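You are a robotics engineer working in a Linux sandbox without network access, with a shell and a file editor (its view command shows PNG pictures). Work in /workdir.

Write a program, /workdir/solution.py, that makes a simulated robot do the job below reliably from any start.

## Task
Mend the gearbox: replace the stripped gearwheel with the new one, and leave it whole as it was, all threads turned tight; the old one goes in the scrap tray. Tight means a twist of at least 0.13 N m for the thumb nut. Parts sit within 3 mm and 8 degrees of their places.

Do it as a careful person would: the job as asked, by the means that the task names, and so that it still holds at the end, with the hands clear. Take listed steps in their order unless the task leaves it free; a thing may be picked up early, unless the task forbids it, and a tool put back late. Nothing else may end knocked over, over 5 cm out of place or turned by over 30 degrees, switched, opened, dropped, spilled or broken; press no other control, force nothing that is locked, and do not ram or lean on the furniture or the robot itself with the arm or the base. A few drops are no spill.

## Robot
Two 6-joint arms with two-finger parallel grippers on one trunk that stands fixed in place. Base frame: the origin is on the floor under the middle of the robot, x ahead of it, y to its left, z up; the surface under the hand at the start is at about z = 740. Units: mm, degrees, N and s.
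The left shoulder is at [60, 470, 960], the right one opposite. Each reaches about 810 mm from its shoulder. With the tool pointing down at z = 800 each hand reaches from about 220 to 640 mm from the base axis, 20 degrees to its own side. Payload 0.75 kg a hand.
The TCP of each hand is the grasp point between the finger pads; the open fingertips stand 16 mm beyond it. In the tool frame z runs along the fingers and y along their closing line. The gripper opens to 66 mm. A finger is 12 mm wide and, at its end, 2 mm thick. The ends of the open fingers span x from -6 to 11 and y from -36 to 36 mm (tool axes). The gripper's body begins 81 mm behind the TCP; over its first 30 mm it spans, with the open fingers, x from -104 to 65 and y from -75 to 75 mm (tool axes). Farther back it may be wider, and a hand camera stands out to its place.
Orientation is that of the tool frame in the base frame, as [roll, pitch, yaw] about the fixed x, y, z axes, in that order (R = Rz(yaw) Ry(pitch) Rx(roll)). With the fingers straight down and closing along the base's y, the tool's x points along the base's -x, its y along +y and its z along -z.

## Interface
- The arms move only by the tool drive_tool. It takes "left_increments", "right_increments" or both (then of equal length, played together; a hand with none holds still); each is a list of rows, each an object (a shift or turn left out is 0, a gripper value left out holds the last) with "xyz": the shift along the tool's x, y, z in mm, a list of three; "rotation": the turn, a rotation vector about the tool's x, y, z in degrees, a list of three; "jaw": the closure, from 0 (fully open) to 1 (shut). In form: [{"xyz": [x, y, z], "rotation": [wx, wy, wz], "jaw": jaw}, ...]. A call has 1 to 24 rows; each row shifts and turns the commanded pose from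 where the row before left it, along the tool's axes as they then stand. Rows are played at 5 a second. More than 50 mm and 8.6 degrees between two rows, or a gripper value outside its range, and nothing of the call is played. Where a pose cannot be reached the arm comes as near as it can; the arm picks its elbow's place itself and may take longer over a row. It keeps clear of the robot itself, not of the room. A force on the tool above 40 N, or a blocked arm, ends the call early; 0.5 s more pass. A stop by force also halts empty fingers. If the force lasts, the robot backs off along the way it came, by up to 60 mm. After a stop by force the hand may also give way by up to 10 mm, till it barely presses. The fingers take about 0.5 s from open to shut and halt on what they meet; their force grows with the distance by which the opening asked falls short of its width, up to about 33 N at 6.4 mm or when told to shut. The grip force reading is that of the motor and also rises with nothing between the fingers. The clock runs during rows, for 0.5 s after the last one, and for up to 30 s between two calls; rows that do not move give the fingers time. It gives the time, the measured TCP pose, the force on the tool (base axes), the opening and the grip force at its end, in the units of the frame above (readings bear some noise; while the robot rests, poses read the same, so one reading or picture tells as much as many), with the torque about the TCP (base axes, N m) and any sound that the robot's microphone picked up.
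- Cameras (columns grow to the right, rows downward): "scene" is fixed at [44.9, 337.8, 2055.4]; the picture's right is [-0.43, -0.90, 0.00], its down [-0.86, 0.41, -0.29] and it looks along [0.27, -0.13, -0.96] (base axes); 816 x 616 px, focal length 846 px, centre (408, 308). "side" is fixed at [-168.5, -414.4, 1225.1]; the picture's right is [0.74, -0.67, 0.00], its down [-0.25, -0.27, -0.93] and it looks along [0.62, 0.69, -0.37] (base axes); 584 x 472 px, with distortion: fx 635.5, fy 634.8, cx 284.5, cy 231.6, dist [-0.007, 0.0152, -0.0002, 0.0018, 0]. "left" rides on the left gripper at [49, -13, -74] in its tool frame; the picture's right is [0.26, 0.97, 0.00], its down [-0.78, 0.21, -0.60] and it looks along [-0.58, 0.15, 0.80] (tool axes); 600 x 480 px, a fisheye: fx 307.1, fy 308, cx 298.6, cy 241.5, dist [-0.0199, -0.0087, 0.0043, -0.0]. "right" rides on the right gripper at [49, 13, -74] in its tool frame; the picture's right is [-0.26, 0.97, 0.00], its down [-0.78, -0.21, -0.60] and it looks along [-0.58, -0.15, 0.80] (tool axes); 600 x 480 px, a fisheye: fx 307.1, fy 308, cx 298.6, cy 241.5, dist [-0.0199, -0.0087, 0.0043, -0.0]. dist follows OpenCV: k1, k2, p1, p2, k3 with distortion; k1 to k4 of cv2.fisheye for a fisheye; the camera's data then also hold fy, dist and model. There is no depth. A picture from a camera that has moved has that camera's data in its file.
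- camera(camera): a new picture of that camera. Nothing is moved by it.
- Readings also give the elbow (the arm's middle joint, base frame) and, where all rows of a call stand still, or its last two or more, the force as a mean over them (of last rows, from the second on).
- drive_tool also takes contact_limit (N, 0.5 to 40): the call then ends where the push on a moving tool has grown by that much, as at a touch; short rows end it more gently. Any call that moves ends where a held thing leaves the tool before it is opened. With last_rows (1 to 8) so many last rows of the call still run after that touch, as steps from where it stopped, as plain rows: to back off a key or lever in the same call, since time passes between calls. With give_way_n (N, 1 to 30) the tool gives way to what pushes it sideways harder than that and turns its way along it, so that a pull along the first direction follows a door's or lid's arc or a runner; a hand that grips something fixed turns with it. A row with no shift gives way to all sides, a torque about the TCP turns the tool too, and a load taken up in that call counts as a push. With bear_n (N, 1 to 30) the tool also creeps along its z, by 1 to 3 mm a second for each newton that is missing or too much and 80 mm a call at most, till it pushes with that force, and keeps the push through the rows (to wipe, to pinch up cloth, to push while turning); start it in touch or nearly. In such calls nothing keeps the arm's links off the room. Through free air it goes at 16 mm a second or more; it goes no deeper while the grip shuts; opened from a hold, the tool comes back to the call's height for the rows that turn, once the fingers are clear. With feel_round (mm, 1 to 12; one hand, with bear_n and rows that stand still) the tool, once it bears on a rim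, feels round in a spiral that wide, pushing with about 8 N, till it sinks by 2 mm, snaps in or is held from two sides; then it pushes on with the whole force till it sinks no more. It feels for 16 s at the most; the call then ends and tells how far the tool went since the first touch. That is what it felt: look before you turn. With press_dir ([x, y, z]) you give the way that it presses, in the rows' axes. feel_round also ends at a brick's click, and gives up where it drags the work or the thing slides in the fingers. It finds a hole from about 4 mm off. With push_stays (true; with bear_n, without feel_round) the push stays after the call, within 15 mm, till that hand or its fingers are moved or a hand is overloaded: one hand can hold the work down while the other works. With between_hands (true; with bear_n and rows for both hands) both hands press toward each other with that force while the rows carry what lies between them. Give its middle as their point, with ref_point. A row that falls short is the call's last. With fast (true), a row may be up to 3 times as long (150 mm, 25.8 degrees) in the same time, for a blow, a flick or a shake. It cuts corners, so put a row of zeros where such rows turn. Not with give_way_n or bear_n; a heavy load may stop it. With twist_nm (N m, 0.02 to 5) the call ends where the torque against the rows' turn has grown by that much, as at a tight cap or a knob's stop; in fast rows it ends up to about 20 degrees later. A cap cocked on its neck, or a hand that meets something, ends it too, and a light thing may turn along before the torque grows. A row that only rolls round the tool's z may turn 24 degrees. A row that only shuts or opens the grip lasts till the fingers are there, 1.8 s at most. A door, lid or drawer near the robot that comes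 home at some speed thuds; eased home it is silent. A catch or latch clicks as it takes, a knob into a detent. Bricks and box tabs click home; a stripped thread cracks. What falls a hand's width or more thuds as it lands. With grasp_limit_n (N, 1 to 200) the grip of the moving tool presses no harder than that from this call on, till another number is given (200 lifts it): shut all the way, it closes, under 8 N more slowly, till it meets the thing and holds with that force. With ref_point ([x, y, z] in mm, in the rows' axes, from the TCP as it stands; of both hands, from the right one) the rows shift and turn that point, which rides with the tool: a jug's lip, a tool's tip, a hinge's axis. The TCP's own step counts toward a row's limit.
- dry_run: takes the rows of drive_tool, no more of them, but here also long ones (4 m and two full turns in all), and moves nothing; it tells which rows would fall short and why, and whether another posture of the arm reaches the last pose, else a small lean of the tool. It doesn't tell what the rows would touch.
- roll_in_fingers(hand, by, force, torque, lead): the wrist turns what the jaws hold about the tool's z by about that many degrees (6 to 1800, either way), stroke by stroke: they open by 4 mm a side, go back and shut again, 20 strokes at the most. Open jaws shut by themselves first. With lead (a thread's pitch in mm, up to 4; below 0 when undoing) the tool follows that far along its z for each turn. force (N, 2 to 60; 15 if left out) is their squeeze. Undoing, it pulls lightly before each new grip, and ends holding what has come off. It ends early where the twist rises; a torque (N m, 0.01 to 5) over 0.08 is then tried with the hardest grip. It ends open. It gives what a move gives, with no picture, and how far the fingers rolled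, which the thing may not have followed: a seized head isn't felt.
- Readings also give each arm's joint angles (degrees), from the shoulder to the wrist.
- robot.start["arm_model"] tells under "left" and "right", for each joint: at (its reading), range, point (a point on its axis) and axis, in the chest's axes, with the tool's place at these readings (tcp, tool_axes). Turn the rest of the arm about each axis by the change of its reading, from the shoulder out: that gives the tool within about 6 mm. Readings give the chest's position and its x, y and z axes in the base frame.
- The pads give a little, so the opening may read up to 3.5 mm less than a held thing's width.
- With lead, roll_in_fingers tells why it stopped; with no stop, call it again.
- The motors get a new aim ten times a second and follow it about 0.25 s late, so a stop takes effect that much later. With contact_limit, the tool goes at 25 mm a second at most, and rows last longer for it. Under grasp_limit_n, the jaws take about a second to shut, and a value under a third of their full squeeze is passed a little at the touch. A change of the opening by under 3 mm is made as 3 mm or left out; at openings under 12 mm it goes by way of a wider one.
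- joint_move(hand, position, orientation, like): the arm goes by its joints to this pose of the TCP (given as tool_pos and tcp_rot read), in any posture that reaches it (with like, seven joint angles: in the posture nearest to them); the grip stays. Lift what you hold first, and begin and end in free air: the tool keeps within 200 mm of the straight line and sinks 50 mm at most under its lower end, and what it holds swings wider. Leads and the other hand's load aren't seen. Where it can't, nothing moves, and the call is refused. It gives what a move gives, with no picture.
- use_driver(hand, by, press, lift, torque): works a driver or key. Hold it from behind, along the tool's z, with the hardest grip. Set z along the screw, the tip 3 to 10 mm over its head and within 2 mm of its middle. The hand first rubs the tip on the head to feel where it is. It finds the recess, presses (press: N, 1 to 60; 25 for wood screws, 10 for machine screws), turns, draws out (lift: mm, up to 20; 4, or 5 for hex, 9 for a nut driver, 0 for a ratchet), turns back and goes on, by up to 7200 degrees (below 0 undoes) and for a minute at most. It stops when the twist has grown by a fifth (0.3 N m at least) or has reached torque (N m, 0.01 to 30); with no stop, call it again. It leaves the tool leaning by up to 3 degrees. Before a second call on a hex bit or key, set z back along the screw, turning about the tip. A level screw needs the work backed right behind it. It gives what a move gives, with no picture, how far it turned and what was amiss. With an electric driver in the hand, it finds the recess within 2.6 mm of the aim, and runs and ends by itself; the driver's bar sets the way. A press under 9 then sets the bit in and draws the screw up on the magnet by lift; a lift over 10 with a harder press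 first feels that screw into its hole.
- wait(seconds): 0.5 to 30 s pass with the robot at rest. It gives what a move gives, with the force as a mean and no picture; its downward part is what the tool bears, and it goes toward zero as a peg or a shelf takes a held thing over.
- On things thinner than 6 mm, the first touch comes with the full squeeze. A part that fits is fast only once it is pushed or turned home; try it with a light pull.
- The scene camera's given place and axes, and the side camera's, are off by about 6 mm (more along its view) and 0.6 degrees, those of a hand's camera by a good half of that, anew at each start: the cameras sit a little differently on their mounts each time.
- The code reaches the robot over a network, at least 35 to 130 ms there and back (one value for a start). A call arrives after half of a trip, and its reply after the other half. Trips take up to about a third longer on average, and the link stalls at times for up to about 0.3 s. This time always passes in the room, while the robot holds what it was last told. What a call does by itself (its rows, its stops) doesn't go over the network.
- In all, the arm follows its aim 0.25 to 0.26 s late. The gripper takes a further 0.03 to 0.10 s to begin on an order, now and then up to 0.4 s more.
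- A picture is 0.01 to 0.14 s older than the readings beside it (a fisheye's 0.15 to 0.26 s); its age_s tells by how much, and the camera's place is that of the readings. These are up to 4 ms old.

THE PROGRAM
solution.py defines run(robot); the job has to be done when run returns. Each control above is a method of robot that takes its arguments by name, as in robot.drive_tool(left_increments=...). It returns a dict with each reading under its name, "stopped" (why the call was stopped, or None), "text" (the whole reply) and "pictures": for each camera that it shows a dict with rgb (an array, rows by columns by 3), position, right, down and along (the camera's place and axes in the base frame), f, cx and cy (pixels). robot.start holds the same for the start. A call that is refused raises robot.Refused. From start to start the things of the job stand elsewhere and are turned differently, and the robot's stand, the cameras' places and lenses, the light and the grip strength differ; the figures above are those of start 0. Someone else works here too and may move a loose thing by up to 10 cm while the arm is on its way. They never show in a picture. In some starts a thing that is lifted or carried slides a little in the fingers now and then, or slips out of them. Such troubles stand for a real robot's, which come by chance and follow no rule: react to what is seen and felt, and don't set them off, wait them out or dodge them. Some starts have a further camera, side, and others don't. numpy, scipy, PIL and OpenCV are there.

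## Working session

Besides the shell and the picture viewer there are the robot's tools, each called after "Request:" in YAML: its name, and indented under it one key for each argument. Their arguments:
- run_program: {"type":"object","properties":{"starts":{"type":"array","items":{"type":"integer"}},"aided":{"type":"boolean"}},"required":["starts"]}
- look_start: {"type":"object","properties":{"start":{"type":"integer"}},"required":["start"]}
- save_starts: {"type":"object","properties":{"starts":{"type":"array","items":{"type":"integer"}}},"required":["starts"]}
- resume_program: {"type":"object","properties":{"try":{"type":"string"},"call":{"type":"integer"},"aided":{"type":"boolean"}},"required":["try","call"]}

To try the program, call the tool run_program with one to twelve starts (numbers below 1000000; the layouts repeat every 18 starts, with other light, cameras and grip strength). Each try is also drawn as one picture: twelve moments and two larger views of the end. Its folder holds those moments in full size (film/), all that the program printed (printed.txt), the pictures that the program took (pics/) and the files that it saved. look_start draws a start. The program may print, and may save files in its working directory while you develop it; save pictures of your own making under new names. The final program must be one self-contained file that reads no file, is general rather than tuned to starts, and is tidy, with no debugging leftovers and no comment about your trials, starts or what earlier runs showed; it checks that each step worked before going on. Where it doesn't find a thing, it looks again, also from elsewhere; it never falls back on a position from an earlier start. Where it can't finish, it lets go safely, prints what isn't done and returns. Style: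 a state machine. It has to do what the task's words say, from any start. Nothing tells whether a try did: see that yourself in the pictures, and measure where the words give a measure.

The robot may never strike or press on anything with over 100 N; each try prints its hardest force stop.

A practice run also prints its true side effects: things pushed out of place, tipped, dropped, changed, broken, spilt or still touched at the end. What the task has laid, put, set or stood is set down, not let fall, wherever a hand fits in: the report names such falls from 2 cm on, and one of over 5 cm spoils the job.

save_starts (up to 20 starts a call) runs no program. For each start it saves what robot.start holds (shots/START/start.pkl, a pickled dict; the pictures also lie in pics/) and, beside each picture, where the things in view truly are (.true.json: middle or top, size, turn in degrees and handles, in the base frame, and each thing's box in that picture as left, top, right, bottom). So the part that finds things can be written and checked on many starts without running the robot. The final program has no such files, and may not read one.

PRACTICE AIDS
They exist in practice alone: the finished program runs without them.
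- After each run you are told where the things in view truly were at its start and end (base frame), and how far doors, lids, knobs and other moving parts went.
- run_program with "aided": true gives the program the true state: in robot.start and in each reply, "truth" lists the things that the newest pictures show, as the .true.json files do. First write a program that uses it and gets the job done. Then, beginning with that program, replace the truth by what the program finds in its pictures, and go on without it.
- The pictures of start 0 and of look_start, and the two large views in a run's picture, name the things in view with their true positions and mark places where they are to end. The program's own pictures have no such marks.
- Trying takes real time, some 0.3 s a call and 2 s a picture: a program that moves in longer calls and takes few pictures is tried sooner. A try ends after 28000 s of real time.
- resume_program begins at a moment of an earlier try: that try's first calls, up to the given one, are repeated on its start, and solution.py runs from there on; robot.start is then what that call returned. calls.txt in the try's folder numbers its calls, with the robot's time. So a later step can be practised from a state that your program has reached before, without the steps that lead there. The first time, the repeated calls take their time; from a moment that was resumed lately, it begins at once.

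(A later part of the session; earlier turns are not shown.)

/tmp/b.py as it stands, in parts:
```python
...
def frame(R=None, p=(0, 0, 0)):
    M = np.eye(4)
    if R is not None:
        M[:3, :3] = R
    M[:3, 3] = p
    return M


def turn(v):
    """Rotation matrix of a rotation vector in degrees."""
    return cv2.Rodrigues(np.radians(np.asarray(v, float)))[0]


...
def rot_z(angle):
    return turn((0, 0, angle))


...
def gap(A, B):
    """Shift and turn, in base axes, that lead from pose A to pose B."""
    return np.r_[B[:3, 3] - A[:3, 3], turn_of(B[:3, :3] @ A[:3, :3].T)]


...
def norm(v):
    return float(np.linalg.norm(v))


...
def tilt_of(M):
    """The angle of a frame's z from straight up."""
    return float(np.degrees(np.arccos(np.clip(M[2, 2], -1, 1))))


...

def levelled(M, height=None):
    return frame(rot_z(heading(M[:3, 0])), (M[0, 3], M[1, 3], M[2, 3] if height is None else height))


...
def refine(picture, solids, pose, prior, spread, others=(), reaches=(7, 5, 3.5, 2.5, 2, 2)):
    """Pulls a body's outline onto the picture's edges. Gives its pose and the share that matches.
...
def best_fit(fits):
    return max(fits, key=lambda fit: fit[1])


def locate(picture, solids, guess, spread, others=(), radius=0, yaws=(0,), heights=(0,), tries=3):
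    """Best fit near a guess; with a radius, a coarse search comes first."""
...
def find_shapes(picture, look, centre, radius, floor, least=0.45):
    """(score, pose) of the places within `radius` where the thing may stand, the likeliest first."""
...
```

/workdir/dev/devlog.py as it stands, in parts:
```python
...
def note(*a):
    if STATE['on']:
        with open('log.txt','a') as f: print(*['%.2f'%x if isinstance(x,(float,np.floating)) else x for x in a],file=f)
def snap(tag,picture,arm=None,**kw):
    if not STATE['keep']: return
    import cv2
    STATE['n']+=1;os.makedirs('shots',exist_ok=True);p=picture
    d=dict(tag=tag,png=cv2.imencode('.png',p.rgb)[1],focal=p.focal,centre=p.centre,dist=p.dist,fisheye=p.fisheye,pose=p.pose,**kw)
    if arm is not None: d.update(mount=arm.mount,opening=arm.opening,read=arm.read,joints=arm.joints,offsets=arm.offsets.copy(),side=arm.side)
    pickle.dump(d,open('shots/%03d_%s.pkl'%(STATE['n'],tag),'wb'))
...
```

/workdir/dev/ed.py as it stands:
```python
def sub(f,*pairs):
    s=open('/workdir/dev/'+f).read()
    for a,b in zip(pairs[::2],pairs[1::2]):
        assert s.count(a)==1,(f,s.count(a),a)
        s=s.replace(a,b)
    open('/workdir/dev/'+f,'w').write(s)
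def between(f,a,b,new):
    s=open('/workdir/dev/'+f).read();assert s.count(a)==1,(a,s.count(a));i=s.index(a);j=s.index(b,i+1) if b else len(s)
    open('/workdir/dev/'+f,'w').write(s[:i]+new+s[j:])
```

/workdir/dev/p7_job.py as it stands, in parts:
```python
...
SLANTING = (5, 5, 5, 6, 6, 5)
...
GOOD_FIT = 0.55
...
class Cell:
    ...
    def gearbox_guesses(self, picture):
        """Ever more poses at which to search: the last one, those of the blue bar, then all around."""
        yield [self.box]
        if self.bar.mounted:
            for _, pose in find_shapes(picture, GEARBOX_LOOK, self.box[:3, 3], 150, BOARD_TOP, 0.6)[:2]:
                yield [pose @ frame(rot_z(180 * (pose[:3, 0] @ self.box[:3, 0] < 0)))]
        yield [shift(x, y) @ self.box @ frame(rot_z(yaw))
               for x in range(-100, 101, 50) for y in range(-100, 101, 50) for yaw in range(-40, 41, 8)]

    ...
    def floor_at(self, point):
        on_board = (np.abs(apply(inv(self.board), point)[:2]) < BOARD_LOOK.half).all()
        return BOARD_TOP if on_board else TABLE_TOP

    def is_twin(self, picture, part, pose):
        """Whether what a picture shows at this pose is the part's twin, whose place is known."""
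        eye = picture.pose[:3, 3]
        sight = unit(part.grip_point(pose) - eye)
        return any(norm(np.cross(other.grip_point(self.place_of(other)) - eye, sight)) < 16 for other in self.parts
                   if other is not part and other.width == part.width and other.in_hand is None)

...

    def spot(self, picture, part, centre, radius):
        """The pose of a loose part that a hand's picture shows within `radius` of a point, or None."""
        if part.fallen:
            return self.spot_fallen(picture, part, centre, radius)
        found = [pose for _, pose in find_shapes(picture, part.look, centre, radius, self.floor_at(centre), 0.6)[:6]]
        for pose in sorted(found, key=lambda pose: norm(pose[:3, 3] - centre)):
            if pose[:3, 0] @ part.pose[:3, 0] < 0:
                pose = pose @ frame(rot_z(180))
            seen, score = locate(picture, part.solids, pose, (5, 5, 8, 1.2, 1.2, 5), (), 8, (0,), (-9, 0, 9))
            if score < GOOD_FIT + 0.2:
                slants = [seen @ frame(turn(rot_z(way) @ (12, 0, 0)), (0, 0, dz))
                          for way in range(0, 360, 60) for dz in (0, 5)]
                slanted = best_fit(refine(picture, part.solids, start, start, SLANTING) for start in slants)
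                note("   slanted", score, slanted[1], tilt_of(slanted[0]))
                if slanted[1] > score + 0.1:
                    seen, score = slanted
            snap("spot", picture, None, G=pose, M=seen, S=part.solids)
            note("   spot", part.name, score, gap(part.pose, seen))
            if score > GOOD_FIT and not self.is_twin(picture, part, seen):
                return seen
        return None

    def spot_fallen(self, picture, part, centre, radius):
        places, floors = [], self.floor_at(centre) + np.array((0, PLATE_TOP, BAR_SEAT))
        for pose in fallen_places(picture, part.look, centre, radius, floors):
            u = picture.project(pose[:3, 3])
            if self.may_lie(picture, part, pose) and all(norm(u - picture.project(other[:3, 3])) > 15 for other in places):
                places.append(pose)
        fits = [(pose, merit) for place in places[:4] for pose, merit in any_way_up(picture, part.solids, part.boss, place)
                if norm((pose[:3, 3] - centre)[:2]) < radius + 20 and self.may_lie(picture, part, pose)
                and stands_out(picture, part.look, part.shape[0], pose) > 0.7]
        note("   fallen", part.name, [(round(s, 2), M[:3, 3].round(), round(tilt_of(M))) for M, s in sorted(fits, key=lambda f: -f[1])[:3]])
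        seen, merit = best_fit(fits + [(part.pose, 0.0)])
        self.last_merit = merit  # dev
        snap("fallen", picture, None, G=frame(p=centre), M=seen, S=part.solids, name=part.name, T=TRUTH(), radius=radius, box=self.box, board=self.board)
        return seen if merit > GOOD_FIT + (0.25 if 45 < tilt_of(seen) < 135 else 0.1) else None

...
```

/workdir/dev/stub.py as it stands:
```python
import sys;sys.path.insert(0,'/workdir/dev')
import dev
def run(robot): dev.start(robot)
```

Request:
run_program:
  starts: [2,3,4,6,7,9,10,12,13,15,16,17]
  aided: true

```text
start 2: the program ran to its end; ended at 1062 s after 644 calls; force stops 0; side effects: none; picture: runs/044_start2/film.png
truly, at the start (base frame, mm): gearbox bed middle [351.0, 24.0, 799.0], turned -75.0 degrees; idler gear middle [346.0, 41.0, 809.0], turned -75.0 degrees; gearwheel middle [490.0, 141.0, 757.0], turned -158.0 degrees; bearing bar middle [351.0, 24.0, 831.0], turned -75.0 degrees; thumb nut middle [334.0, 84.0, 843.0], turned -75.0 degrees; thumb nut middle [367.0, -35.0, 843.0], turned -75.0 degrees; stripped gearwheel middle [355.0, 8.0, 817.0], turned -75.0 degrees; scrap top [417.0, -156.0, 753.0], turned -91.0 degrees; scrap tray middle [417.0, -156.0, 760.0], turned -91.0 degrees; gearbox work board middle [381.0, 13.0, 744.0], turned -91.0 degrees
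truly, at the end (base frame, mm): gearbox bed middle [351.0, 26.0, 799.0], turned -75.0 degrees; idler gear middle [346.0, 42.0, 809.0], turned -75.0 degrees; gearwheel middle [355.0, 10.0, 817.0], turned -130.0 degrees; bearing bar middle [351.0, 27.0, 831.0], turned 105.0 degrees; thumb nut middle [334.0, 86.0, 843.0], turned -166.0 degrees; thumb nut middle [367.0, -34.0, 843.0], turned -146.0 degrees; stripped gearwheel middle [415.0, -156.0, 761.0], turned -113.0 degrees; scrap top [417.0, -156.0, 753.0], turned -91.0 degrees; blue club t-shirt middle [464.0, -465.0, 775.0], its own corners (two of the hem, then the upper outer ends) [[488.0, -525.0, 741.0], [441.0, -474.0, 741.0], [475.0, -359.0, 741.0], [503.0, -440.0, 741.0]], the middle of its top edge [486.0, -449.0, 817.0], 17% lying open; scrap tray middle [417.0, -156.0, 760.0], turned -91.0 degrees; tape measure middle [650.0, 554.0, 773.0], turned -115.0 degrees
!! 194 stopped in row 8 (left hand): the held thing left the tool; the commanded pose is now the  []
While taking the bearing bar off: the left arm was stopped: stopped in row 8 (left hand): the held thing left the tool; the commanded pose is now the measured one.
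While fitting the bearing bar: dropped on purpose.
The gearbox is mended, and the stripped gearwheel lies in the scrap tray.

start 3: the program ran to its end; ended at 1132 s after 704 calls; force stops 0; side effects: none; picture: runs/044_start3/film.png
truly, at the start (base frame, mm): gearbox bed middle [337.0, 58.0, 799.0], turned -82.0 degrees; idler gear middle [335.0, 75.0, 809.0], turned -82.0 degrees; gearwheel middle [460.0, 145.0, 757.0], turned 149.0 degrees; bearing bar middle [337.0, 58.0, 831.0], turned -82.0 degrees; thumb nut middle [329.0, 120.0, 843.0], turned -82.0 degrees; thumb nut middle [346.0, -3.0, 843.0], turned -82.0 degrees; stripped gearwheel middle [340.0, 42.0, 817.0], turned -82.0 degrees; scrap top [417.0, -159.0, 753.0], turned 156.0 degrees; scrap tray middle [417.0, -159.0, 760.0], turned 156.0 degrees; gearbox work board middle [391.0, -10.0, 744.0], turned -82.0 degrees; gearbox leaflet middle [702.0, 39.0, 873.0], turned -95.0 degrees
truly, at the end (base frame, mm): gearbox bed middle [336.0, 61.0, 799.0], turned -82.0 degrees; idler gear middle [334.0, 77.0, 809.0], turned -82.0 degrees; gearwheel middle [339.0, 44.0, 817.0], turned 148.0 degrees; bearing bar middle [336.0, 61.0, 831.0], turned -82.0 degrees; thumb nut middle [328.0, 122.0, 843.0], turned -32.0 degrees; thumb nut middle [345.0, -1.0, 843.0], turned 161.0 degrees; stripped gearwheel middle [418.0, -160.0, 761.0], turned -122.0 degrees; scrap top [419.0, -159.0, 753.0], turned 156.0 degrees; blue club t-shirt middle [464.0, -465.0, 775.0], its own corners (two of the hem, then the upper outer ends) [[488.0, -525.0, 741.0], [441.0, -474.0, 741.0], [475.0, -359.0, 741.0], [503.0, -440.0, 741.0]], the middle of its top edge [486.0, -449.0, 817.0], 17%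 lying open; scrap tray middle [419.0, -159.0, 760.0], turned 156.0 degrees; tape measure middle [650.0, 554.0, 773.0], turned -115.0 degrees
While taking the thumb nuts off: dropped on purpose.
While taking the thumb nuts off: dropped on purpose.
While taking the thumb nuts off: dropped on purpose.
The gearbox is mended, and the stripped gearwheel lies in the scrap tray.

start 4: the program ran to its end; ended at 1283 s after 788 calls; force stops 0; side effects: none; picture: runs/044_start4/film.png
truly, at the start (base frame, mm): gearbox bed middle [390.0, 69.0, 799.0], turned -71.0 degrees; idler gear middle [385.0, 85.0, 809.0], turned -71.0 degrees; gearwheel middle [512.0, 254.0, 757.0], turned -129.0 degrees; bearing bar middle [390.0, 69.0, 831.0], turned -71.0 degrees; thumb nut middle [371.0, 128.0, 843.0], turned -71.0 degrees; thumb nut middle [410.0, 10.0, 843.0], turned -71.0 degrees; stripped gearwheel middle [396.0, 53.0, 817.0], turned -71.0 degrees; scrap top [479.0, -106.0, 753.0], turned -83.0 degrees; scrap tray middle [479.0, -106.0, 760.0], turned -83.0 degrees; gearbox work board middle [419.0, 56.0, 744.0], turned -83.0 degrees
truly, at the end (base frame, mm): gearbox bed middle [387.0, 71.0, 799.0], turned -71.0 degrees; idler gear middle [382.0, 87.0, 809.0], turned -71.0 degrees; gearwheel middle [393.0, 55.0, 817.0], turned -108.0 degrees; bearing bar middle [387.0, 71.0, 831.0], turned -71.0 degrees; thumb nut middle [367.0, 129.0, 843.0], turned -81.0 degrees; thumb nut middle [407.0, 12.0, 843.0], turned 166.0 degrees; stripped gearwheel middle [478.0, -106.0, 761.0], turned -123.0 degrees; scrap top [480.0, -107.0, 753.0], turned -83.0 degrees; blue club t-shirt middle [564.0, -465.0, 775.0], its own corners (two of the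 hem, then the upper outer ends) [[588.0, -525.0, 741.0], [541.0, -474.0, 741.0], [575.0, -359.0, 741.0], [603.0, -440.0, 741.0]], the middle of its top edge [586.0, -449.0, 817.0], 17% lying open
While taking the thumb nuts off: dropped on purpose.
While taking the thumb nuts off: dropped on purpose.
While taking the thumb nuts off: dropped on purpose.
The gearbox is mended, and the stripped gearwheel lies in the scrap tray.

start 6: the program ran to its end; ended at 1858 s after 968 calls; force stops 0; side effects: none; picture: runs/044_start6/film.png
truly, at the start (base frame, mm): gearbox bed middle [466.0, 35.0, 799.0], turned -96.0 degrees; idler gear middle [467.0, 52.0, 809.0], turned -96.0 degrees; gearwheel middle [356.0, 112.0, 757.0], turned -20.0 degrees; bearing bar middle [466.0, 35.0, 831.0], turned -96.0 degrees; thumb nut middle [472.0, 97.0, 843.0], turned -96.0 degrees; thumb nut middle [459.0, -26.0, 843.0], turned -96.0 degrees; stripped gearwheel middle [464.0, 18.0, 817.0], turned -96.0 degrees; scrap top [442.0, -119.0, 753.0], turned -114.0 degrees; scrap tray middle [442.0, -119.0, 760.0], turned -114.0 degrees; gearbox work board middle [426.0, 32.0, 744.0], turned -98.0 degrees
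truly, at the end (base frame, mm): gearbox bed middle [462.0, 37.0, 799.0], turned -96.0 degrees; idler gear middle [463.0, 54.0, 809.0], turned -97.0 degrees; gearwheel middle [459.0, 20.0, 817.0], turned 37.0 degrees; bearing bar middle [461.0, 37.0, 831.0], turned -96.0 degrees; thumb nut middle [468.0, 99.0, 843.0], turned -85.0 degrees; thumb nut middle [455.0, -24.0, 843.0], turned -170.0 degrees; stripped gearwheel middle [442.0, -120.0, 761.0], turned -142.0 degrees; scrap top [443.0, -119.0, 753.0], turned -114.0 degrees; blue club t-shirt middle [564.0, -465.0, 775.0], its own corners (two of the hem, then the upper outer ends) [[588.0, -525.0, 741.0], [541.0, -474.0, 741.0], [575.0, -359.0, 741.0], [603.0, -440.0, 741.0]], the middle of its top edge [586.0, -449.0, 817.0], 17% lying open
While taking the thumb nuts off: dropped on purpose.
While taking the thumb nuts off: it is not clear how the right thumb nut lies.
While fitting the new gearwheel: dropped on purpose.
While fitting the new gearwheel: it is not clear how the new gearwheel lies.
While fitting the new gearwheel: it is not clear how the new gearwheel lies.
While fitting the new gearwheel: the new gearwheel cannot be found.
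While fitting the new gearwheel: it is not clear how the new gearwheel lies.
While fitting the new gearwheel: dropped on purpose.
The gearbox is mended, and the stripped gearwheel lies in the scrap tray.

start 7: the program ran to its end; ended at 1081 s after 682 calls; force stops 0; side effects: none; picture: runs/044_start7/film.png
truly, at the start (base frame, mm): gearbox bed middle [347.0, 99.0, 799.0], turned -55.0 degrees; idler gear middle [337.0, 112.0, 809.0], turned -55.0 degrees; gearwheel middle [501.0, 230.0, 757.0], turned -21.0 degrees; bearing bar middle [347.0, 99.0, 831.0], turned -55.0 degrees; thumb nut middle [311.0, 149.0, 843.0], turned -55.0 degrees; thumb nut middle [383.0, 48.0, 843.0], turned -55.0 degrees; stripped gearwheel middle [357.0, 85.0, 817.0], turned -55.0 degrees; scrap top [341.0, -84.0, 753.0], turned 92.0 degrees; scrap tray middle [341.0, -84.0, 760.0], turned 92.0 degrees; gearbox work board middle [352.0, 70.0, 744.0], turned -101.0 degrees; gearbox leaflet middle [696.0, 15.0, 873.0], turned -96.0 degrees
truly, at the end (base frame, mm): gearbox bed middle [342.0, 106.0, 799.0], turned -59.0 degrees; idler gear middle [333.0, 121.0, 809.0], turned -59.0 degrees; gearwheel middle [351.0, 92.0, 817.0], turned 26.0 degrees; bearing bar middle [342.0, 106.0, 831.0], turned 121.0 degrees; thumb nut middle [310.0, 159.0, 843.0], turned -149.0 degrees; thumb nut middle [374.0, 53.0, 843.0], turned 6.0 degrees; stripped gearwheel middle [333.0, -72.0, 761.0], turned -81.0 degrees; scrap top [339.0, -80.0, 753.0], turned 93.0 degrees; blue club t-shirt middle [464.0, -465.0, 775.0], its own corners (two of the hem, then the upper outer ends) [[488.0, -525.0, 741.0], [441.0, -474.0, 741.0], [475.0, -359.0, 741.0], [503.0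, -440.0, 741.0]], the middle of its top edge [486.0, -449.0, 817.0], 17% lying open; tape measure middle [650.0, 554.0, 773.0], turned -115.0 degrees
While taking the bearing bar off: dropped on purpose.
While taking the bearing bar off: the bearing bar is not where it was.
While putting the stripped gearwheel in the scrap tray: dropped on purpose.
The gearbox is mended, and the stripped gearwheel lies in the scrap tray.

start 9: the program ran to its end; ended at 1013 s after 492 calls; force stops 0; side effects: none; picture: runs/044_start9/film.png
truly, at the start (base frame, mm): gearbox bed middle [402.0, 69.0, 799.0], turned -81.0 degrees; idler gear middle [400.0, 86.0, 809.0], turned -81.0 degrees; gearwheel middle [550.0, 230.0, 757.0], turned 35.0 degrees; bearing bar middle [402.0, 69.0, 831.0], turned -81.0 degrees; thumb nut middle [393.0, 130.0, 843.0], turned -81.0 degrees; thumb nut middle [411.0, 8.0, 843.0], turned -81.0 degrees; stripped gearwheel middle [405.0, 52.0, 817.0], turned -81.0 degrees; scrap top [457.0, -85.0, 753.0], turned -96.0 degrees; scrap tray middle [457.0, -85.0, 760.0], turned -96.0 degrees; gearbox work board middle [434.0, 86.0, 744.0], turned -96.0 degrees; blue club t-shirt middle [514.0, -415.0, 775.0], its own corners (two of the hem, then the upper outer ends) [[538.0, -475.0, 741.0], [491.0, -424.0, 741.0], [525.0, -309.0, 741.0], [553.0, -390.0, 741.0]], the middle of its top edge [536.0, -399.0, 817.0], 17% lying open
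truly, at the end (base frame, mm): gearbox bed middle [369.0, 86.0, 799.0], turned -93.0 degrees; idler gear middle [370.0, 103.0, 809.0], turned -94.0 degrees; gearwheel middle [550.0, 229.0, 757.0], turned 35.0 degrees; bearing bar middle [369.0, 87.0, 831.0], turned -93.0 degrees; thumb nut middle [501.0, 444.0, 747.0], turned -74.0 degrees; thumb nut middle [500.0, 443.0, 761.0], turned -24.0 degrees; stripped gearwheel middle [368.0, 69.0, 817.0], turned -94.0 degrees; scrap top [457.0, -85.0, 753.0], turned -96.0 degrees; blue club t-shirt middle [514.0, -415.0, 775.0], its own corners (two of the hem, then the upper outer ends) [[538.0, -475.0, 741.0], [491.0, -424.0, 741.0], [525.0, -309.0, 741.0], [553.0, -390.0, 741.0]], the middle of its top edge [536.0, -399.0, 817.0], 17% lying open
While taking the thumb nuts off: dropped on purpose.
While taking the thumb nuts off: the right thumb nut cannot be found.
While taking the thumb nuts off: the right thumb nut cannot be found.
While taking the thumb nuts off: the right thumb nut cannot be found.
While taking the thumb nuts off: the right thumb nut cannot be found.
While taking the thumb nuts off: the right thumb nut cannot be found.
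While taking the thumb nuts off: the right thumb nut cannot be found.
While taking the thumb nuts off: the right thumb nut cannot be found.
Not done: taking the thumb nuts off; taking the bearing bar off; putting the stripped gearwheel in the scrap tray; fitting the new gearwheel; fitting the bearing bar; screwing the thumb nuts tight; checking the mended gearbox; putting the gearbox back.

start 10: the program ran to its end; ended at 1104 s after 682 calls; force stops 0; side effects: none; picture: runs/044_start10/film.png
truly, at the start (base frame, mm): gearbox bed middle [412.0, 80.0, 799.0], turned -68.0 degrees; idler gear middle [406.0, 96.0, 809.0], turned -68.0 degrees; gearwheel middle [543.0, 60.0, 757.0], turned -173.0 degrees; bearing bar middle [412.0, 80.0, 831.0], turned -68.0 degrees; thumb nut middle [389.0, 138.0, 843.0], turned -68.0 degrees; thumb nut middle [435.0, 23.0, 843.0], turned -68.0 degrees; stripped gearwheel middle [419.0, 65.0, 817.0], turned -68.0 degrees; scrap top [448.0, -94.0, 753.0], turned 33.0 degrees; scrap tray middle [448.0, -94.0, 760.0], turned 33.0 degrees; gearbox work board middle [431.0, 47.0, 744.0], turned -95.0 degrees; blue club t-shirt middle [514.0, -415.0, 775.0], its own corners (two of the hem, then the upper outer ends) [[538.0, -475.0, 741.0], [491.0, -424.0, 741.0], [525.0, -309.0, 741.0], [553.0, -390.0, 741.0]], the middle of its top edge [536.0, -399.0, 817.0], 17% lying open; gearbox leaflet middle [765.0, 44.0, 873.0], turned -86.0 degrees
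truly, at the end (base frame, mm): gearbox bed middle [409.0, 82.0, 799.0], turned -69.0 degrees; idler gear middle [403.0, 98.0, 809.0], turned -69.0 degrees; gearwheel middle [415.0, 66.0, 817.0], turned 85.0 degrees; bearing bar middle [409.0, 82.0, 831.0], turned 111.0 degrees; thumb nut middle [386.0, 140.0, 843.0], turned 160.0 degrees; thumb nut middle [432.0, 24.0, 843.0], turned -116.0 degrees; stripped gearwheel middle [446.0, -99.0, 761.0], turned -121.0 degrees; scrap top [448.0, -94.0, 753.0], turned 33.0 degrees; blue club t-shirt middle [514.0, -415.0, 775.0], its own corners (two of the hem, then the upper outer ends) [[538.0, -475.0, 741.0], [491.0, -424.0, 741.0], [525.0, -309.0, 741.0], [553.0, -390.0, 741.0]], the middle of its top edge [536.0, -399.0, 817.0], 17% lying open
While fitting the new gearwheel: dropped on purpose.
While fitting the bearing bar: dropped on purpose.
The gearbox is mended, and the stripped gearwheel lies in the scrap tray.

start 12: the program ran to its end; ended at 1575 s after 957 calls; force stops 0; side effects: none; picture: runs/044_start12/film.png
truly, at the start (base frame, mm): gearbox bed middle [384.0, 77.0, 799.0], turned -83.0 degrees; idler gear middle [382.0, 94.0, 809.0], turned -83.0 degrees; gearwheel middle [411.0, 267.0, 757.0], turned 91.0 degrees; bearing bar middle [384.0, 77.0, 831.0], turned -83.0 degrees; thumb nut middle [377.0, 139.0, 843.0], turned -83.0 degrees; thumb nut middle [392.0, 15.0, 843.0], turned -83.0 degrees; stripped gearwheel middle [386.0, 60.0, 817.0], turned -83.0 degrees; scrap top [398.0, -131.0, 753.0], turned -100.0 degrees; scrap tray middle [398.0, -131.0, 760.0], turned -100.0 degrees; gearbox work board middle [389.0, 42.0, 744.0], turned -100.0 degrees; gearbox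 leaflet middle [671.0, 192.0, 873.0], turned -90.0 degrees; blue club t-shirt middle [464.0, -415.0, 775.0], its own corners (two of the hem, then the upper outer ends) [[488.0, -475.0, 741.0], [441.0, -424.0, 741.0], [475.0, -309.0, 741.0], [503.0, -390.0, 741.0]], the middle of its top edge [486.0, -399.0, 817.0], 17% lying open
truly, at the end (base frame, mm): gearbox bed middle [383.0, 77.0, 799.0], turned -83.0 degrees; idler gear middle [381.0, 94.0, 809.0], turned -84.0 degrees; gearwheel middle [385.0, 61.0, 817.0], turned 41.0 degrees; bearing bar middle [382.0, 78.0, 831.0], turned -84.0 degrees; thumb nut middle [375.0, 139.0, 843.0], turned 48.0 degrees; thumb nut middle [390.0, 16.0, 843.0], turned -74.0 degrees; stripped gearwheel middle [400.0, -131.0, 761.0], turned -116.0 degrees; scrap top [400.0, -132.0, 753.0], turned -100.0 degrees; blue club t-shirt middle [464.0, -415.0, 775.0], its own corners (two of the hem, then the upper outer ends) [[488.0, -475.0, 741.0], [441.0, -424.0, 741.0], [475.0, -309.0, 741.0], [503.0, -390.0, 741.0]], the middle of its top edge [486.0, -399.0, 817.0], 17% lying open; scrap tray middle [400.0, -132.0, 760.0], turned -100.0 degrees; tape measure middle [650.0, 604.0, 773.0], turned -115.0 degrees
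While taking the thumb nuts off: dropped on purpose.
While taking the thumb nuts off: dropped on purpose.
While taking the thumb nuts off: it is not clear how the left thumb nut lies.
The gearbox is mended, and the stripped gearwheel lies in the scrap tray.

start 13: the program ran to its end; ended at 1102 s after 623 calls; force stops 0; side effects: none; picture: runs/044_start13/film.png
truly, at the start (base frame, mm): gearbox bed middle [386.0, -8.0, 799.0], turned -121.0 degrees; idler gear middle [395.0, 7.0, 809.0], turned -121.0 degrees; gearwheel middle [422.0, 205.0, 757.0], turned 141.0 degrees; bearing bar middle [386.0, -8.0, 831.0], turned -121.0 degrees; thumb nut middle [418.0, 46.0, 843.0], turned -121.0 degrees; thumb nut middle [354.0, -61.0, 843.0], turned -121.0 degrees; stripped gearwheel middle [377.0, -22.0, 817.0], turned -121.0 degrees; scrap top [395.0, -168.0, 753.0], turned 6.0 degrees; scrap tray middle [395.0, -168.0, 760.0], turned 6.0 degrees; gearbox work board middle [421.0, -19.0, 744.0], turned -91.0 degrees; blue club t-shirt middle [464.0, -465.0, 775.0], its own corners (two of the hem, then the upper outer ends) [[488.0, -525.0, 741.0], [441.0, -474.0, 741.0], [475.0, -359.0, 741.0], [503.0, -440.0, 741.0]], the middle of its top edge [486.0, -449.0, 817.0], 17% lying open; gearbox leaflet middle [684.0, 8.0, 873.0], turned -83.0 degrees
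truly, at the end (base frame, mm): gearbox bed middle [382.0, 1.0, 799.0], turned -122.0 degrees; idler gear middle [391.0, 15.0, 809.0], turned -122.0 degrees; gearwheel middle [374.0, -14.0, 817.0], turned 60.0 degrees; bearing bar middle [383.0, 1.0, 831.0], turned -122.0 degrees; thumb nut middle [415.0, 54.0, 843.0], turned 42.0 degrees; thumb nut middle [350.0, -52.0, 843.0], turned -179.0 degrees; stripped gearwheel middle [396.0, -166.0, 761.0], turned -149.0 degrees; scrap top [395.0, -168.0, 753.0], turned 6.0 degrees; blue club t-shirt middle [464.0, -465.0, 775.0], its own corners (two of the hem, then the upper outer ends) [[488.0, -525.0, 741.0], [441.0, -474.0, 741.0], [475.0, -359.0, 741.0], [503.0, -440.0, 741.0]], the middle of its top edge [486.0, -449.0, 817.0], 17% lying open; scrap tray middle [395.0, -168.0, 760.0], turned 6.0 degrees; tape measure middle [650.0, 554.0, 773.0], turned -115.0 degrees
While taking the thumb nuts off: dropped on purpose.
While putting the stripped gearwheel in the scrap tray: dropped on purpose.
While screwing the thumb nuts tight: the right thumb nut is not where it was.
The gearbox is mended, and the stripped gearwheel lies in the scrap tray.

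start 15: the program ran to its end; ended at 1011 s after 591 calls; force stops 0; side effects: none; picture: runs/044_start15/film.png
truly, at the start (base frame, mm): gearbox bed middle [348.0, 41.0, 799.0], turned -87.0 degrees; idler gear middle [347.0, 58.0, 809.0], turned -87.0 degrees; gearwheel middle [456.0, 52.0, 757.0], turned -11.0 degrees; bearing bar middle [348.0, 41.0, 831.0], turned -87.0 degrees; thumb nut middle [345.0, 102.0, 843.0], turned -87.0 degrees; thumb nut middle [351.0, -21.0, 843.0], turned -87.0 degrees; stripped gearwheel middle [349.0, 24.0, 817.0], turned -87.0 degrees; scrap top [373.0, -165.0, 753.0], turned -99.0 degrees; scrap tray middle [373.0, -165.0, 760.0], turned -99.0 degrees; gearbox work board middle [360.0, 7.0, 744.0], turned -99.0 degrees; gearbox leaflet middle [666.0, 25.0, 873.0], turned -99.0 degrees
truly, at the end (base frame, mm): gearbox bed middle [346.0, 41.0, 799.0], turned -87.0 degrees; idler gear middle [345.0, 58.0, 809.0], turned -87.0 degrees; gearwheel middle [347.0, 24.0, 817.0], turned 117.0 degrees; bearing bar middle [346.0, 42.0, 831.0], turned -87.0 degrees; thumb nut middle [343.0, 103.0, 843.0], turned 147.0 degrees; thumb nut middle [350.0, -21.0, 843.0], turned 163.0 degrees; stripped gearwheel middle [374.0, -167.0, 761.0], turned -105.0 degrees; scrap top [374.0, -165.0, 753.0], turned -99.0 degrees; blue club t-shirt middle [464.0, -465.0, 775.0], its own corners (two of the hem, then the upper outer ends) [[489.0, -525.0, 741.0], [441.0, -474.0, 741.0], [475.0, -359.0, 741.0], [503.0, -440.0, 741.0]], the middle of its top edge [486.0, -449.0, 817.0], 17% lying open; scrap tray middle [374.0, -165.0, 760.0], turned -99.0 degrees; tape measure middle [650.0, 554.0, 773.0], turned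 -115.0 degrees
While drawing the gearbox within reach: dropped on purpose.
While putting the stripped gearwheel in the scrap tray: the stripped gearwheel has not come down to the surface.
The gearbox is mended, and the stripped gearwheel lies in the scrap tray.

start 16: the program ran to its end; ended at 999 s after 594 calls; force stops 0; side effects: none; picture: runs/044_start16/film.png
truly, at the start (base frame, mm): gearbox bed middle [355.0, 87.0, 799.0], turned -70.0 degrees; idler gear middle [349.0, 103.0, 809.0], turned -70.0 degrees; gearwheel middle [410.0, 245.0, 757.0], turned 40.0 degrees; bearing bar middle [355.0, 87.0, 831.0], turned -70.0 degrees; thumb nut middle [334.0, 146.0, 843.0], turned -70.0 degrees; thumb nut middle [376.0, 29.0, 843.0], turned -70.0 degrees; stripped gearwheel middle [361.0, 71.0, 817.0], turned -70.0 degrees; scrap top [349.0, -108.0, 753.0], turned -14.0 degrees; scrap tray middle [349.0, -108.0, 760.0], turned -14.0 degrees; gearbox work board middle [325.0, 53.0, 744.0], turned -87.0 degrees; gearbox leaflet middle [662.0, 47.0, 873.0], turned -85.0 degrees; tape measure middle [650.0, 604.0, 773.0], turned -115.0 degrees; enamel mug middle [750.0, 514.0, 780.0], turned -40.0 degrees; blue club t-shirt middle [464.0, -415.0, 775.0], its own corners (two of the hem, then the upper outer ends) [[488.0, -475.0, 741.0], [441.0, -424.0, 741.0], [475.0, -309.0, 741.0], [503.0, -390.0, 741.0]], the middle of its top edge [486.0, -399.0, 817.0], 17% lying open
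truly, at the end (base frame, mm): gearbox bed middle [348.0, 93.0, 799.0], turned -74.0 degrees; idler gear middle [344.0, 109.0, 809.0], turned -75.0 degrees; gearwheel middle [353.0, 77.0, 817.0], turned 151.0 degrees; bearing bar middle [349.0, 93.0, 831.0], turned 105.0 degrees; thumb nut middle [332.0, 153.0, 843.0], turned -78.0 degrees; thumb nut middle [365.0, 33.0, 843.0], turned -143.0 degrees; stripped gearwheel middle [344.0, -99.0, 761.0], turned -50.0 degrees; scrap top [349.0, -108.0, 753.0], turned -14.0 degrees; blue club t-shirt middle [464.0, -415.0, 775.0], its own corners (two of the hem, then the upper outer ends) [[488.0, -475.0, 741.0], [441.0, -424.0, 741.0], [475.0, -309.0, 741.0], [503.0, -390.0, 741.0]], the middle of its top edge [486.0, -399.0, 817.0], 17% lying open; scrap tray middle [349.0, -108.0, 760.0], turned -14.0 degrees; tape measure middle [650.0, 604.0, 773.0], turned -115.0 degrees
While taking the bearing bar off: dropped on purpose.
While taking the bearing bar off: dropped on purpose.
While fitting the bearing bar: dropped on purpose.
The gearbox is mended, and the stripped gearwheel lies in the scrap tray.

start 17: the program ran to its end; ended at 1079 s after 632 calls; force stops 0; side effects: none; picture: runs/044_start17/film.png
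truly, at the start (base frame, mm): gearbox bed middle [326.0, 200.0, 799.0], turned -86.0 degrees; idler gear middle [325.0, 217.0, 809.0], turned -86.0 degrees; gearwheel middle [436.0, 254.0, 757.0], turned -82.0 degrees; bearing bar middle [326.0, 200.0, 831.0], turned -86.0 degrees; thumb nut middle [322.0, 262.0, 843.0], turned -86.0 degrees; thumb nut middle [330.0, 138.0, 843.0], turned -86.0 degrees; stripped gearwheel middle [327.0, 183.0, 817.0], turned -86.0 degrees; scrap top [457.0, -46.0, 753.0], turned -12.0 degrees; gearbox work board middle [395.0, 67.0, 744.0], turned -88.0 degrees; scrap tray middle [457.0, -46.0, 760.0], turned -12.0 degrees; gearbox leaflet middle [684.0, 144.0, 873.0], turned -101.0 degrees
truly, at the end (base frame, mm): gearbox bed middle [327.0, 195.0, 799.0], turned -85.0 degrees; idler gear middle [325.0, 212.0, 809.0], turned -85.0 degrees; gearwheel middle [329.0, 179.0, 817.0], turned -68.0 degrees; bearing bar middle [327.0, 196.0, 831.0], turned -85.0 degrees; thumb nut middle [321.0, 257.0, 843.0], turned 167.0 degrees; thumb nut middle [333.0, 134.0, 843.0], turned 161.0 degrees; stripped gearwheel middle [453.0, -49.0, 761.0], turned -76.0 degrees; scrap top [460.0, -55.0, 753.0], turned -12.0 degrees; blue club t-shirt middle [464.0, -465.0, 775.0], its own corners (two of the hem, then the upper outer ends) [[488.0, -525.0, 741.0], [441.0, -474.0, 741.0], [475.0, -359.0, 741.0], [503.0, -440.0, 741.0]], the middle of its top edge [486.0, -449.0, 817.0], 17% lying open; tape measure middle [650.0, 554.0, 773.0], turned -115.0 degrees
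While taking the thumb nuts off: dropped on purpose.
!! 115 stopped in row 6 (left hand): the held thing left the tool; the commanded pose is now the  []
While taking the thumb nuts off: the left arm was stopped: stopped in row 6 (left hand): the held thing left the tool; the commanded pose is now the measured one.
While taking the thumb nuts off: dropped on purpose.
While taking the thumb nuts off: dropped on purpose.
The gearbox is mended, and the stripped gearwheel lies in the scrap tray.
```

```bash
cd /workdir/runs; awk '/== SCRAP_GEAR/,/== FIT_GEAR/' 044_start15/log.txt | grep -v "fix \|score" | cut -c1-220; echo; awk '/== FIT_GEAR/,/== FIT_BAR/' 044_start6/log.txt | grep "DROP\|fallen\|TROUBLE\|LOST" | cut -c1-330 | head -40
```

```text
== SCRAP_GEAR call 236 clock 438.20
   find box 0.84
   roll 0.17 -0.22 [ 2.89  0.81 -0.97  0.    0.    0.16]
   find box 0.86
   grasp cost 4.05
   grasp stripped gearwheel 77.47 6 [ 0.14 -0.53 -0.49 -0.17  0.1   0.13]
   LIFTED stripped gearwheel 32.79 0.83 -0.19
   held 0.66 chg [ 0.24 -0.24 -0.94  0.17  0.42 -0.02] at [ 1.4   0.04 14.87] 48.40
   survey (50, 50) [(0.74, array([ 373.55, -165.1 ]))]
   held 0.64 chg [ 0.37 -0.04 -0.74  0.88  0.46 -0.1 ] at [ 1.78  0.   14.13] 48.40
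DROP stripped gearwheel from [ 376.63 -163.06  761.38] [('gearbox bed', [329.0, 61.0, 799.0], 0), ('gearwheel', [473.0, 359.0, 748.0], 0), ('bearing bar', [348.0, 426.0, 745.0], 0), ('thumb nut', [409.0, 311.0, 747.0], 0
   set down stripped gearwheel 59.21 0 4.31 [ 3.82  2.91  5.88  0.09 -0.31 -1.24]
TROUBLE the stripped gearwheel has not come down to the surface
== RECOVER call 267 clock 489.00
  TRUE [('gearbox bed', [330.0, 61.0, 799.0], -87.0, 0), ('gearwheel', [473.0, 359.0, 748.0], 99.0, 0), ('bearing bar', [348.0, 426.0, 745.0], -9.0, 0), ('thumb nut', [409.0, 311.0, 747.0], -113.0, 0), ('thumb nut', [296
== SCRAP_GEAR call 271 clock 494.20
   survey (50, 50) [(0.67, array([ 373.55, -165.1 ]))]
   held 0.72 chg [ 0.79 -0.06  5.47 -0.31  0.71  0.05] at [ 2.57 -0.06 19.61] 48.20
   set down stripped gearwheel 59.21 0 4.64 [-1.38 -0.59  0.46 -0.92  1.11  0.02]
   survey (50, 50) [(0.94, array([ 373.55, -165.1 ]))]
   spot stripped gearwheel 0.84 [  2.98   1.05  -6.48   0.72  -0.2  -75.09]
   in tray [ 0.29 -1.19 -2.48]
== FIT_GEAR call 282 clock 511.70

DROP new gearwheel from [395.37  64.28 877.96] [('gearbox bed', [408.0, 80.0, 799.0], 0), ('gearwheel', [370.0, 51.0, 821.0], 120), ('bearing bar', [369.0, 405.0, 745.0], 0), ('thumb nut', [456.0, 323.0, 747.0], 0), ('thumb nut', [445.0, 493.0, 747.0], 0), ('stripped gearwheel', [441.0, -119.0, 761.0], 0)]
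TROUBLE dropped on purpose
   LOST new gearwheel [395.37  64.28 877.96]
   fallen new gearwheel [(0.49, array([383.,  55., 849.]), 88), (0.47, array([395.,  49., 845.]), 87), (0.46, array([382.,  50., 850.]), 87)]
   fallen new gearwheel [(0.47, array([465.,  85., 759.]), 77)]
   fallen new gearwheel [(0.6, array([387.,  27., 815.]), 86), (0.56, array([386.,  24., 817.]), 65), (0.55, array([385.,  27., 810.]), 61)]
   fallen new gearwheel []
   fallen new gearwheel [(0.46, array([436., 107., 821.]), 114), (0.4, array([435., 104., 826.]), 108), (0.4, array([400.,  69., 845.]), 117)]
   fallen new gearwheel [(0.57, array([452., 112., 807.]), 88), (0.49, array([388.,  42., 820.]), 94), (0.48, array([420., 111., 821.]), 90)]
   fallen new gearwheel [(0.66, array([474.,  76., 746.]), 83), (0.52, array([461.,  84., 755.]), 92), (0.51, array([409., 127., 819.]), 23)]
   fallen new gearwheel [(0.63, array([385.,  22., 822.]), 88), (0.61, array([382.,  30., 848.]), 89), (0.54, array([385.,  40., 850.]), 90)]
   fallen new gearwheel [(0.55, array([398., 107., 810.]), 90), (0.51, array([403., 110., 821.]), 112), (0.49, array([406., 109., 829.]), 117)]
   fallen new gearwheel [(0.54, array([ 426., -118.,  768.]), 96), (0.46, array([ 414., -106.,  783.]), 91), (0.45, array([413., -98., 776.]), 129)]
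   fallen new gearwheel [(0.54, array([360., 401., 772.]), 94), (0.46, array([384., 394., 764.]), 139), (0.46, array([383., 394., 757.]), 85)]
   fallen new gearwheel [(0.57, array([358., 402., 752.]), 66), (0.54, array([408., 138., 793.]), 99), (0.53, array([363., 418., 757.]), 75)]
   fallen new gearwheel [(0.66, array([423., 125., 823.]), 36), (0.54, array([411., 136., 842.]), 176), (0.53, array([411., 137., 798.]), 119)]
   fallen new gearwheel [(0.56, array([415., 122., 804.]), 59), (0.54, array([432., 105., 814.]), 69), (0.54, array([432., 105., 813.]), 97)]
   fallen new gearwheel [(0.61, array([442., 112., 814.]), 95), (0.57, array([445., 131., 815.]), 65), (0.53, array([423., 129., 809.]), 19)]
   fallen new gearwheel [(0.65, array([417., 114., 819.]), 88), (0.47, array([428., 112., 815.]), 122), (0.46, array([425., 114., 809.]), 118)]
   fallen new gearwheel [(0.61, array([407., 104., 823.]), 89), (0.58, array([447., 111., 815.]), 62), (0.57, array([402.,  99., 830.]), 93)]
TROUBLE it is not clear how the new gearwheel lies
   fallen new gearwheel [(0.8, array([432., 109., 829.]), 91), (0.59, array([414., 127., 812.]), 59), (0.58, array([428., 111., 822.]), 91)]
   fallen new gearwheel [(0.81, array([360.,  58., 831.]), 118), (0.8, array([360.,  58., 831.]), 118), (0.62, array([399.,  65., 791.]), 13)]
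   fallen new gearwheel [(0.51, array([396.,  61., 854.]), 96), (0.51, array([375.,  72., 809.]), 114), (0.5, array([395.,  79., 814.]), 87)]
   fallen new gearwheel [(0.66, array([387.,  30., 817.]), 85), (0.65, array([362.,  24., 815.]), 38), (0.57, array([355.,  43., 841.]), 60)]
   fallen new gearwheel [(0.49, array([377.,  48., 827.]), 20), (0.44, array([381.,  48., 841.]), 158), (0.42, array([390.,  34., 819.]), 85)]
   fallen new gearwheel [(0.5, array([364.,  84., 824.]), 92), (0.48, array([366.,  84., 817.]), 90), (0.43, array([378.,  79., 813.]), 62)]
TROUBLE it is not clear how the new gearwheel lies
   fallen new gearwheel [(0.67, array([433., 105., 830.]), 83), (0.55, array([405., 108., 859.]), 168), (0.54, array([410., 109., 850.]), 173)]
   fallen new gearwheel [(0.61, array([383.,  96., 845.]), 64), (0.58, array([425., 116., 812.]), 34), (0.54, array([409., 127., 819.]), 21)]
   fallen new gearwheel [(0.66, array([380.,  35., 836.]), 62), (0.61, array([417., 108., 817.]), 37), (0.61, array([419., 108., 802.]), 18)]
   fallen new gearwheel [(0.54, array([182.,  64., 764.]), 119), (0.54, array([198.,  39., 753.]), 39), (0.49, array([202.,   1., 768.]), 89)]
   fallen new gearwheel [(0.51, array([392.,  55., 844.]), 61), (0.51, array([439., 105., 824.]), 70), (0.51, array([402., 121., 856.]), 106)]
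   fallen new gearwheel [(0.53, array([393.,  36., 819.]), 91), (0.47, array([407., 111., 821.]), 88), (0.47, array([382.,  71., 856.]), 157)]
   fallen new gearwheel [(0.58, array([464.,  80., 745.]), 93), (0.51, array([475.,  99., 744.]), 92), (0.51, array([403., 134., 817.]), 91)]
   fallen new gearwheel [(0.55, array([383.,  33., 844.]), 87), (0.55, array([374.,  26., 800.]), 93), (0.45, array([372.,  29., 849.]), 167)]
   fallen new gearwheel [(0.56, array([395., 107., 815.]), 91), (0.49, array([406., 110., 828.]), 117), (0.47, array([414., 115., 811.]), 115)]
   fallen new gearwheel [(0.44, array([436., 108., 814.]), 122), (0.43, array([437., 102., 817.]), 114), (0.38, array([439., 109., 818.]), 118)]
   fallen new gearwheel [(0.63, array([363., 402., 769.]), 93), (0.49, array([403., 386., 755.]), 50), (0.48, array([384., 394., 765.]), 138)]
   fallen new gearwheel [(0.46, array([352., 406., 771.]), 119), (0.45, array([373., 389., 763.]), 64), (0.44, array([352., 400., 767.]), 66)]
```

```bash
cd /workdir/dev; python - <<'E'
from ed import *
between('p7_job.py','    def spot(self,','    def spot_fallen(','''    def spot(self, picture, part, centre, radius):
        """The pose of a loose part that a hand's picture shows within `radius` of a point, or None."""
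        seen = (self.spot_fallen if part.fallen else self.spot_upright)(picture, part, centre, radius)
        return None if seen is None else turned_like(seen, part.pose)

    def spot_upright(self, picture, part, centre, radius):
        found = [pose for _, pose in find_shapes(picture, part.look, centre, radius, self.floor_at(centre), 0.6)[:6]]
        for pose in sorted(found, key=lambda pose: norm(pose[:3, 3] - centre)):
            seen, score = locate(picture, part.solids, pose, (5, 5, 8, 1.2, 1.2, 5), (), 8, (0,), (-9, 0, 9))
            if score < GOOD_FIT + 0.2:
                slants = [seen @ frame(turn(rot_z(way) @ (12, 0, 0)), (0, 0, dz))
                          for way in range(0, 360, 60) for dz in (0, 5)]
                slanted = best_fit(refine(picture, part.solids, start, start, SLANTING) for start in slants)
                note("   slanted", score, slanted[1], tilt_of(slanted[0]))
                if slanted[1] > score + 0.1:
                    seen, score = slanted
            snap("spot", picture, None, G=pose, M=seen, S=part.solids)
            note("   spot", part.name, score, gap(part.pose, seen))
            if score > GOOD_FIT and not self.is_twin(picture, part, seen):
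                return seen
        return None

''')
sub('p7_job.py',"yield [pose @ frame(rot_z(180 * (pose[:3, 0] @ self.box[:3, 0] < 0)))]","yield [turned_like(pose, self.box)]",
"        self.last_merit = merit  # dev\n","")
sub('p1_geom.py','''def levelled(M''','''def turned_like(M, other):
    """The pose of a thing that looks the same from both ends, with its x toward that of another pose."""
    return M @ frame(rot_z(180 * (M[:3, 0] @ other[:3, 0] < 0)))


def levelled(M''')
E
python build.py /tmp/b.py; cp stub.py ../solution.py
```

```text
/tmp/b.py 1978 lines
```

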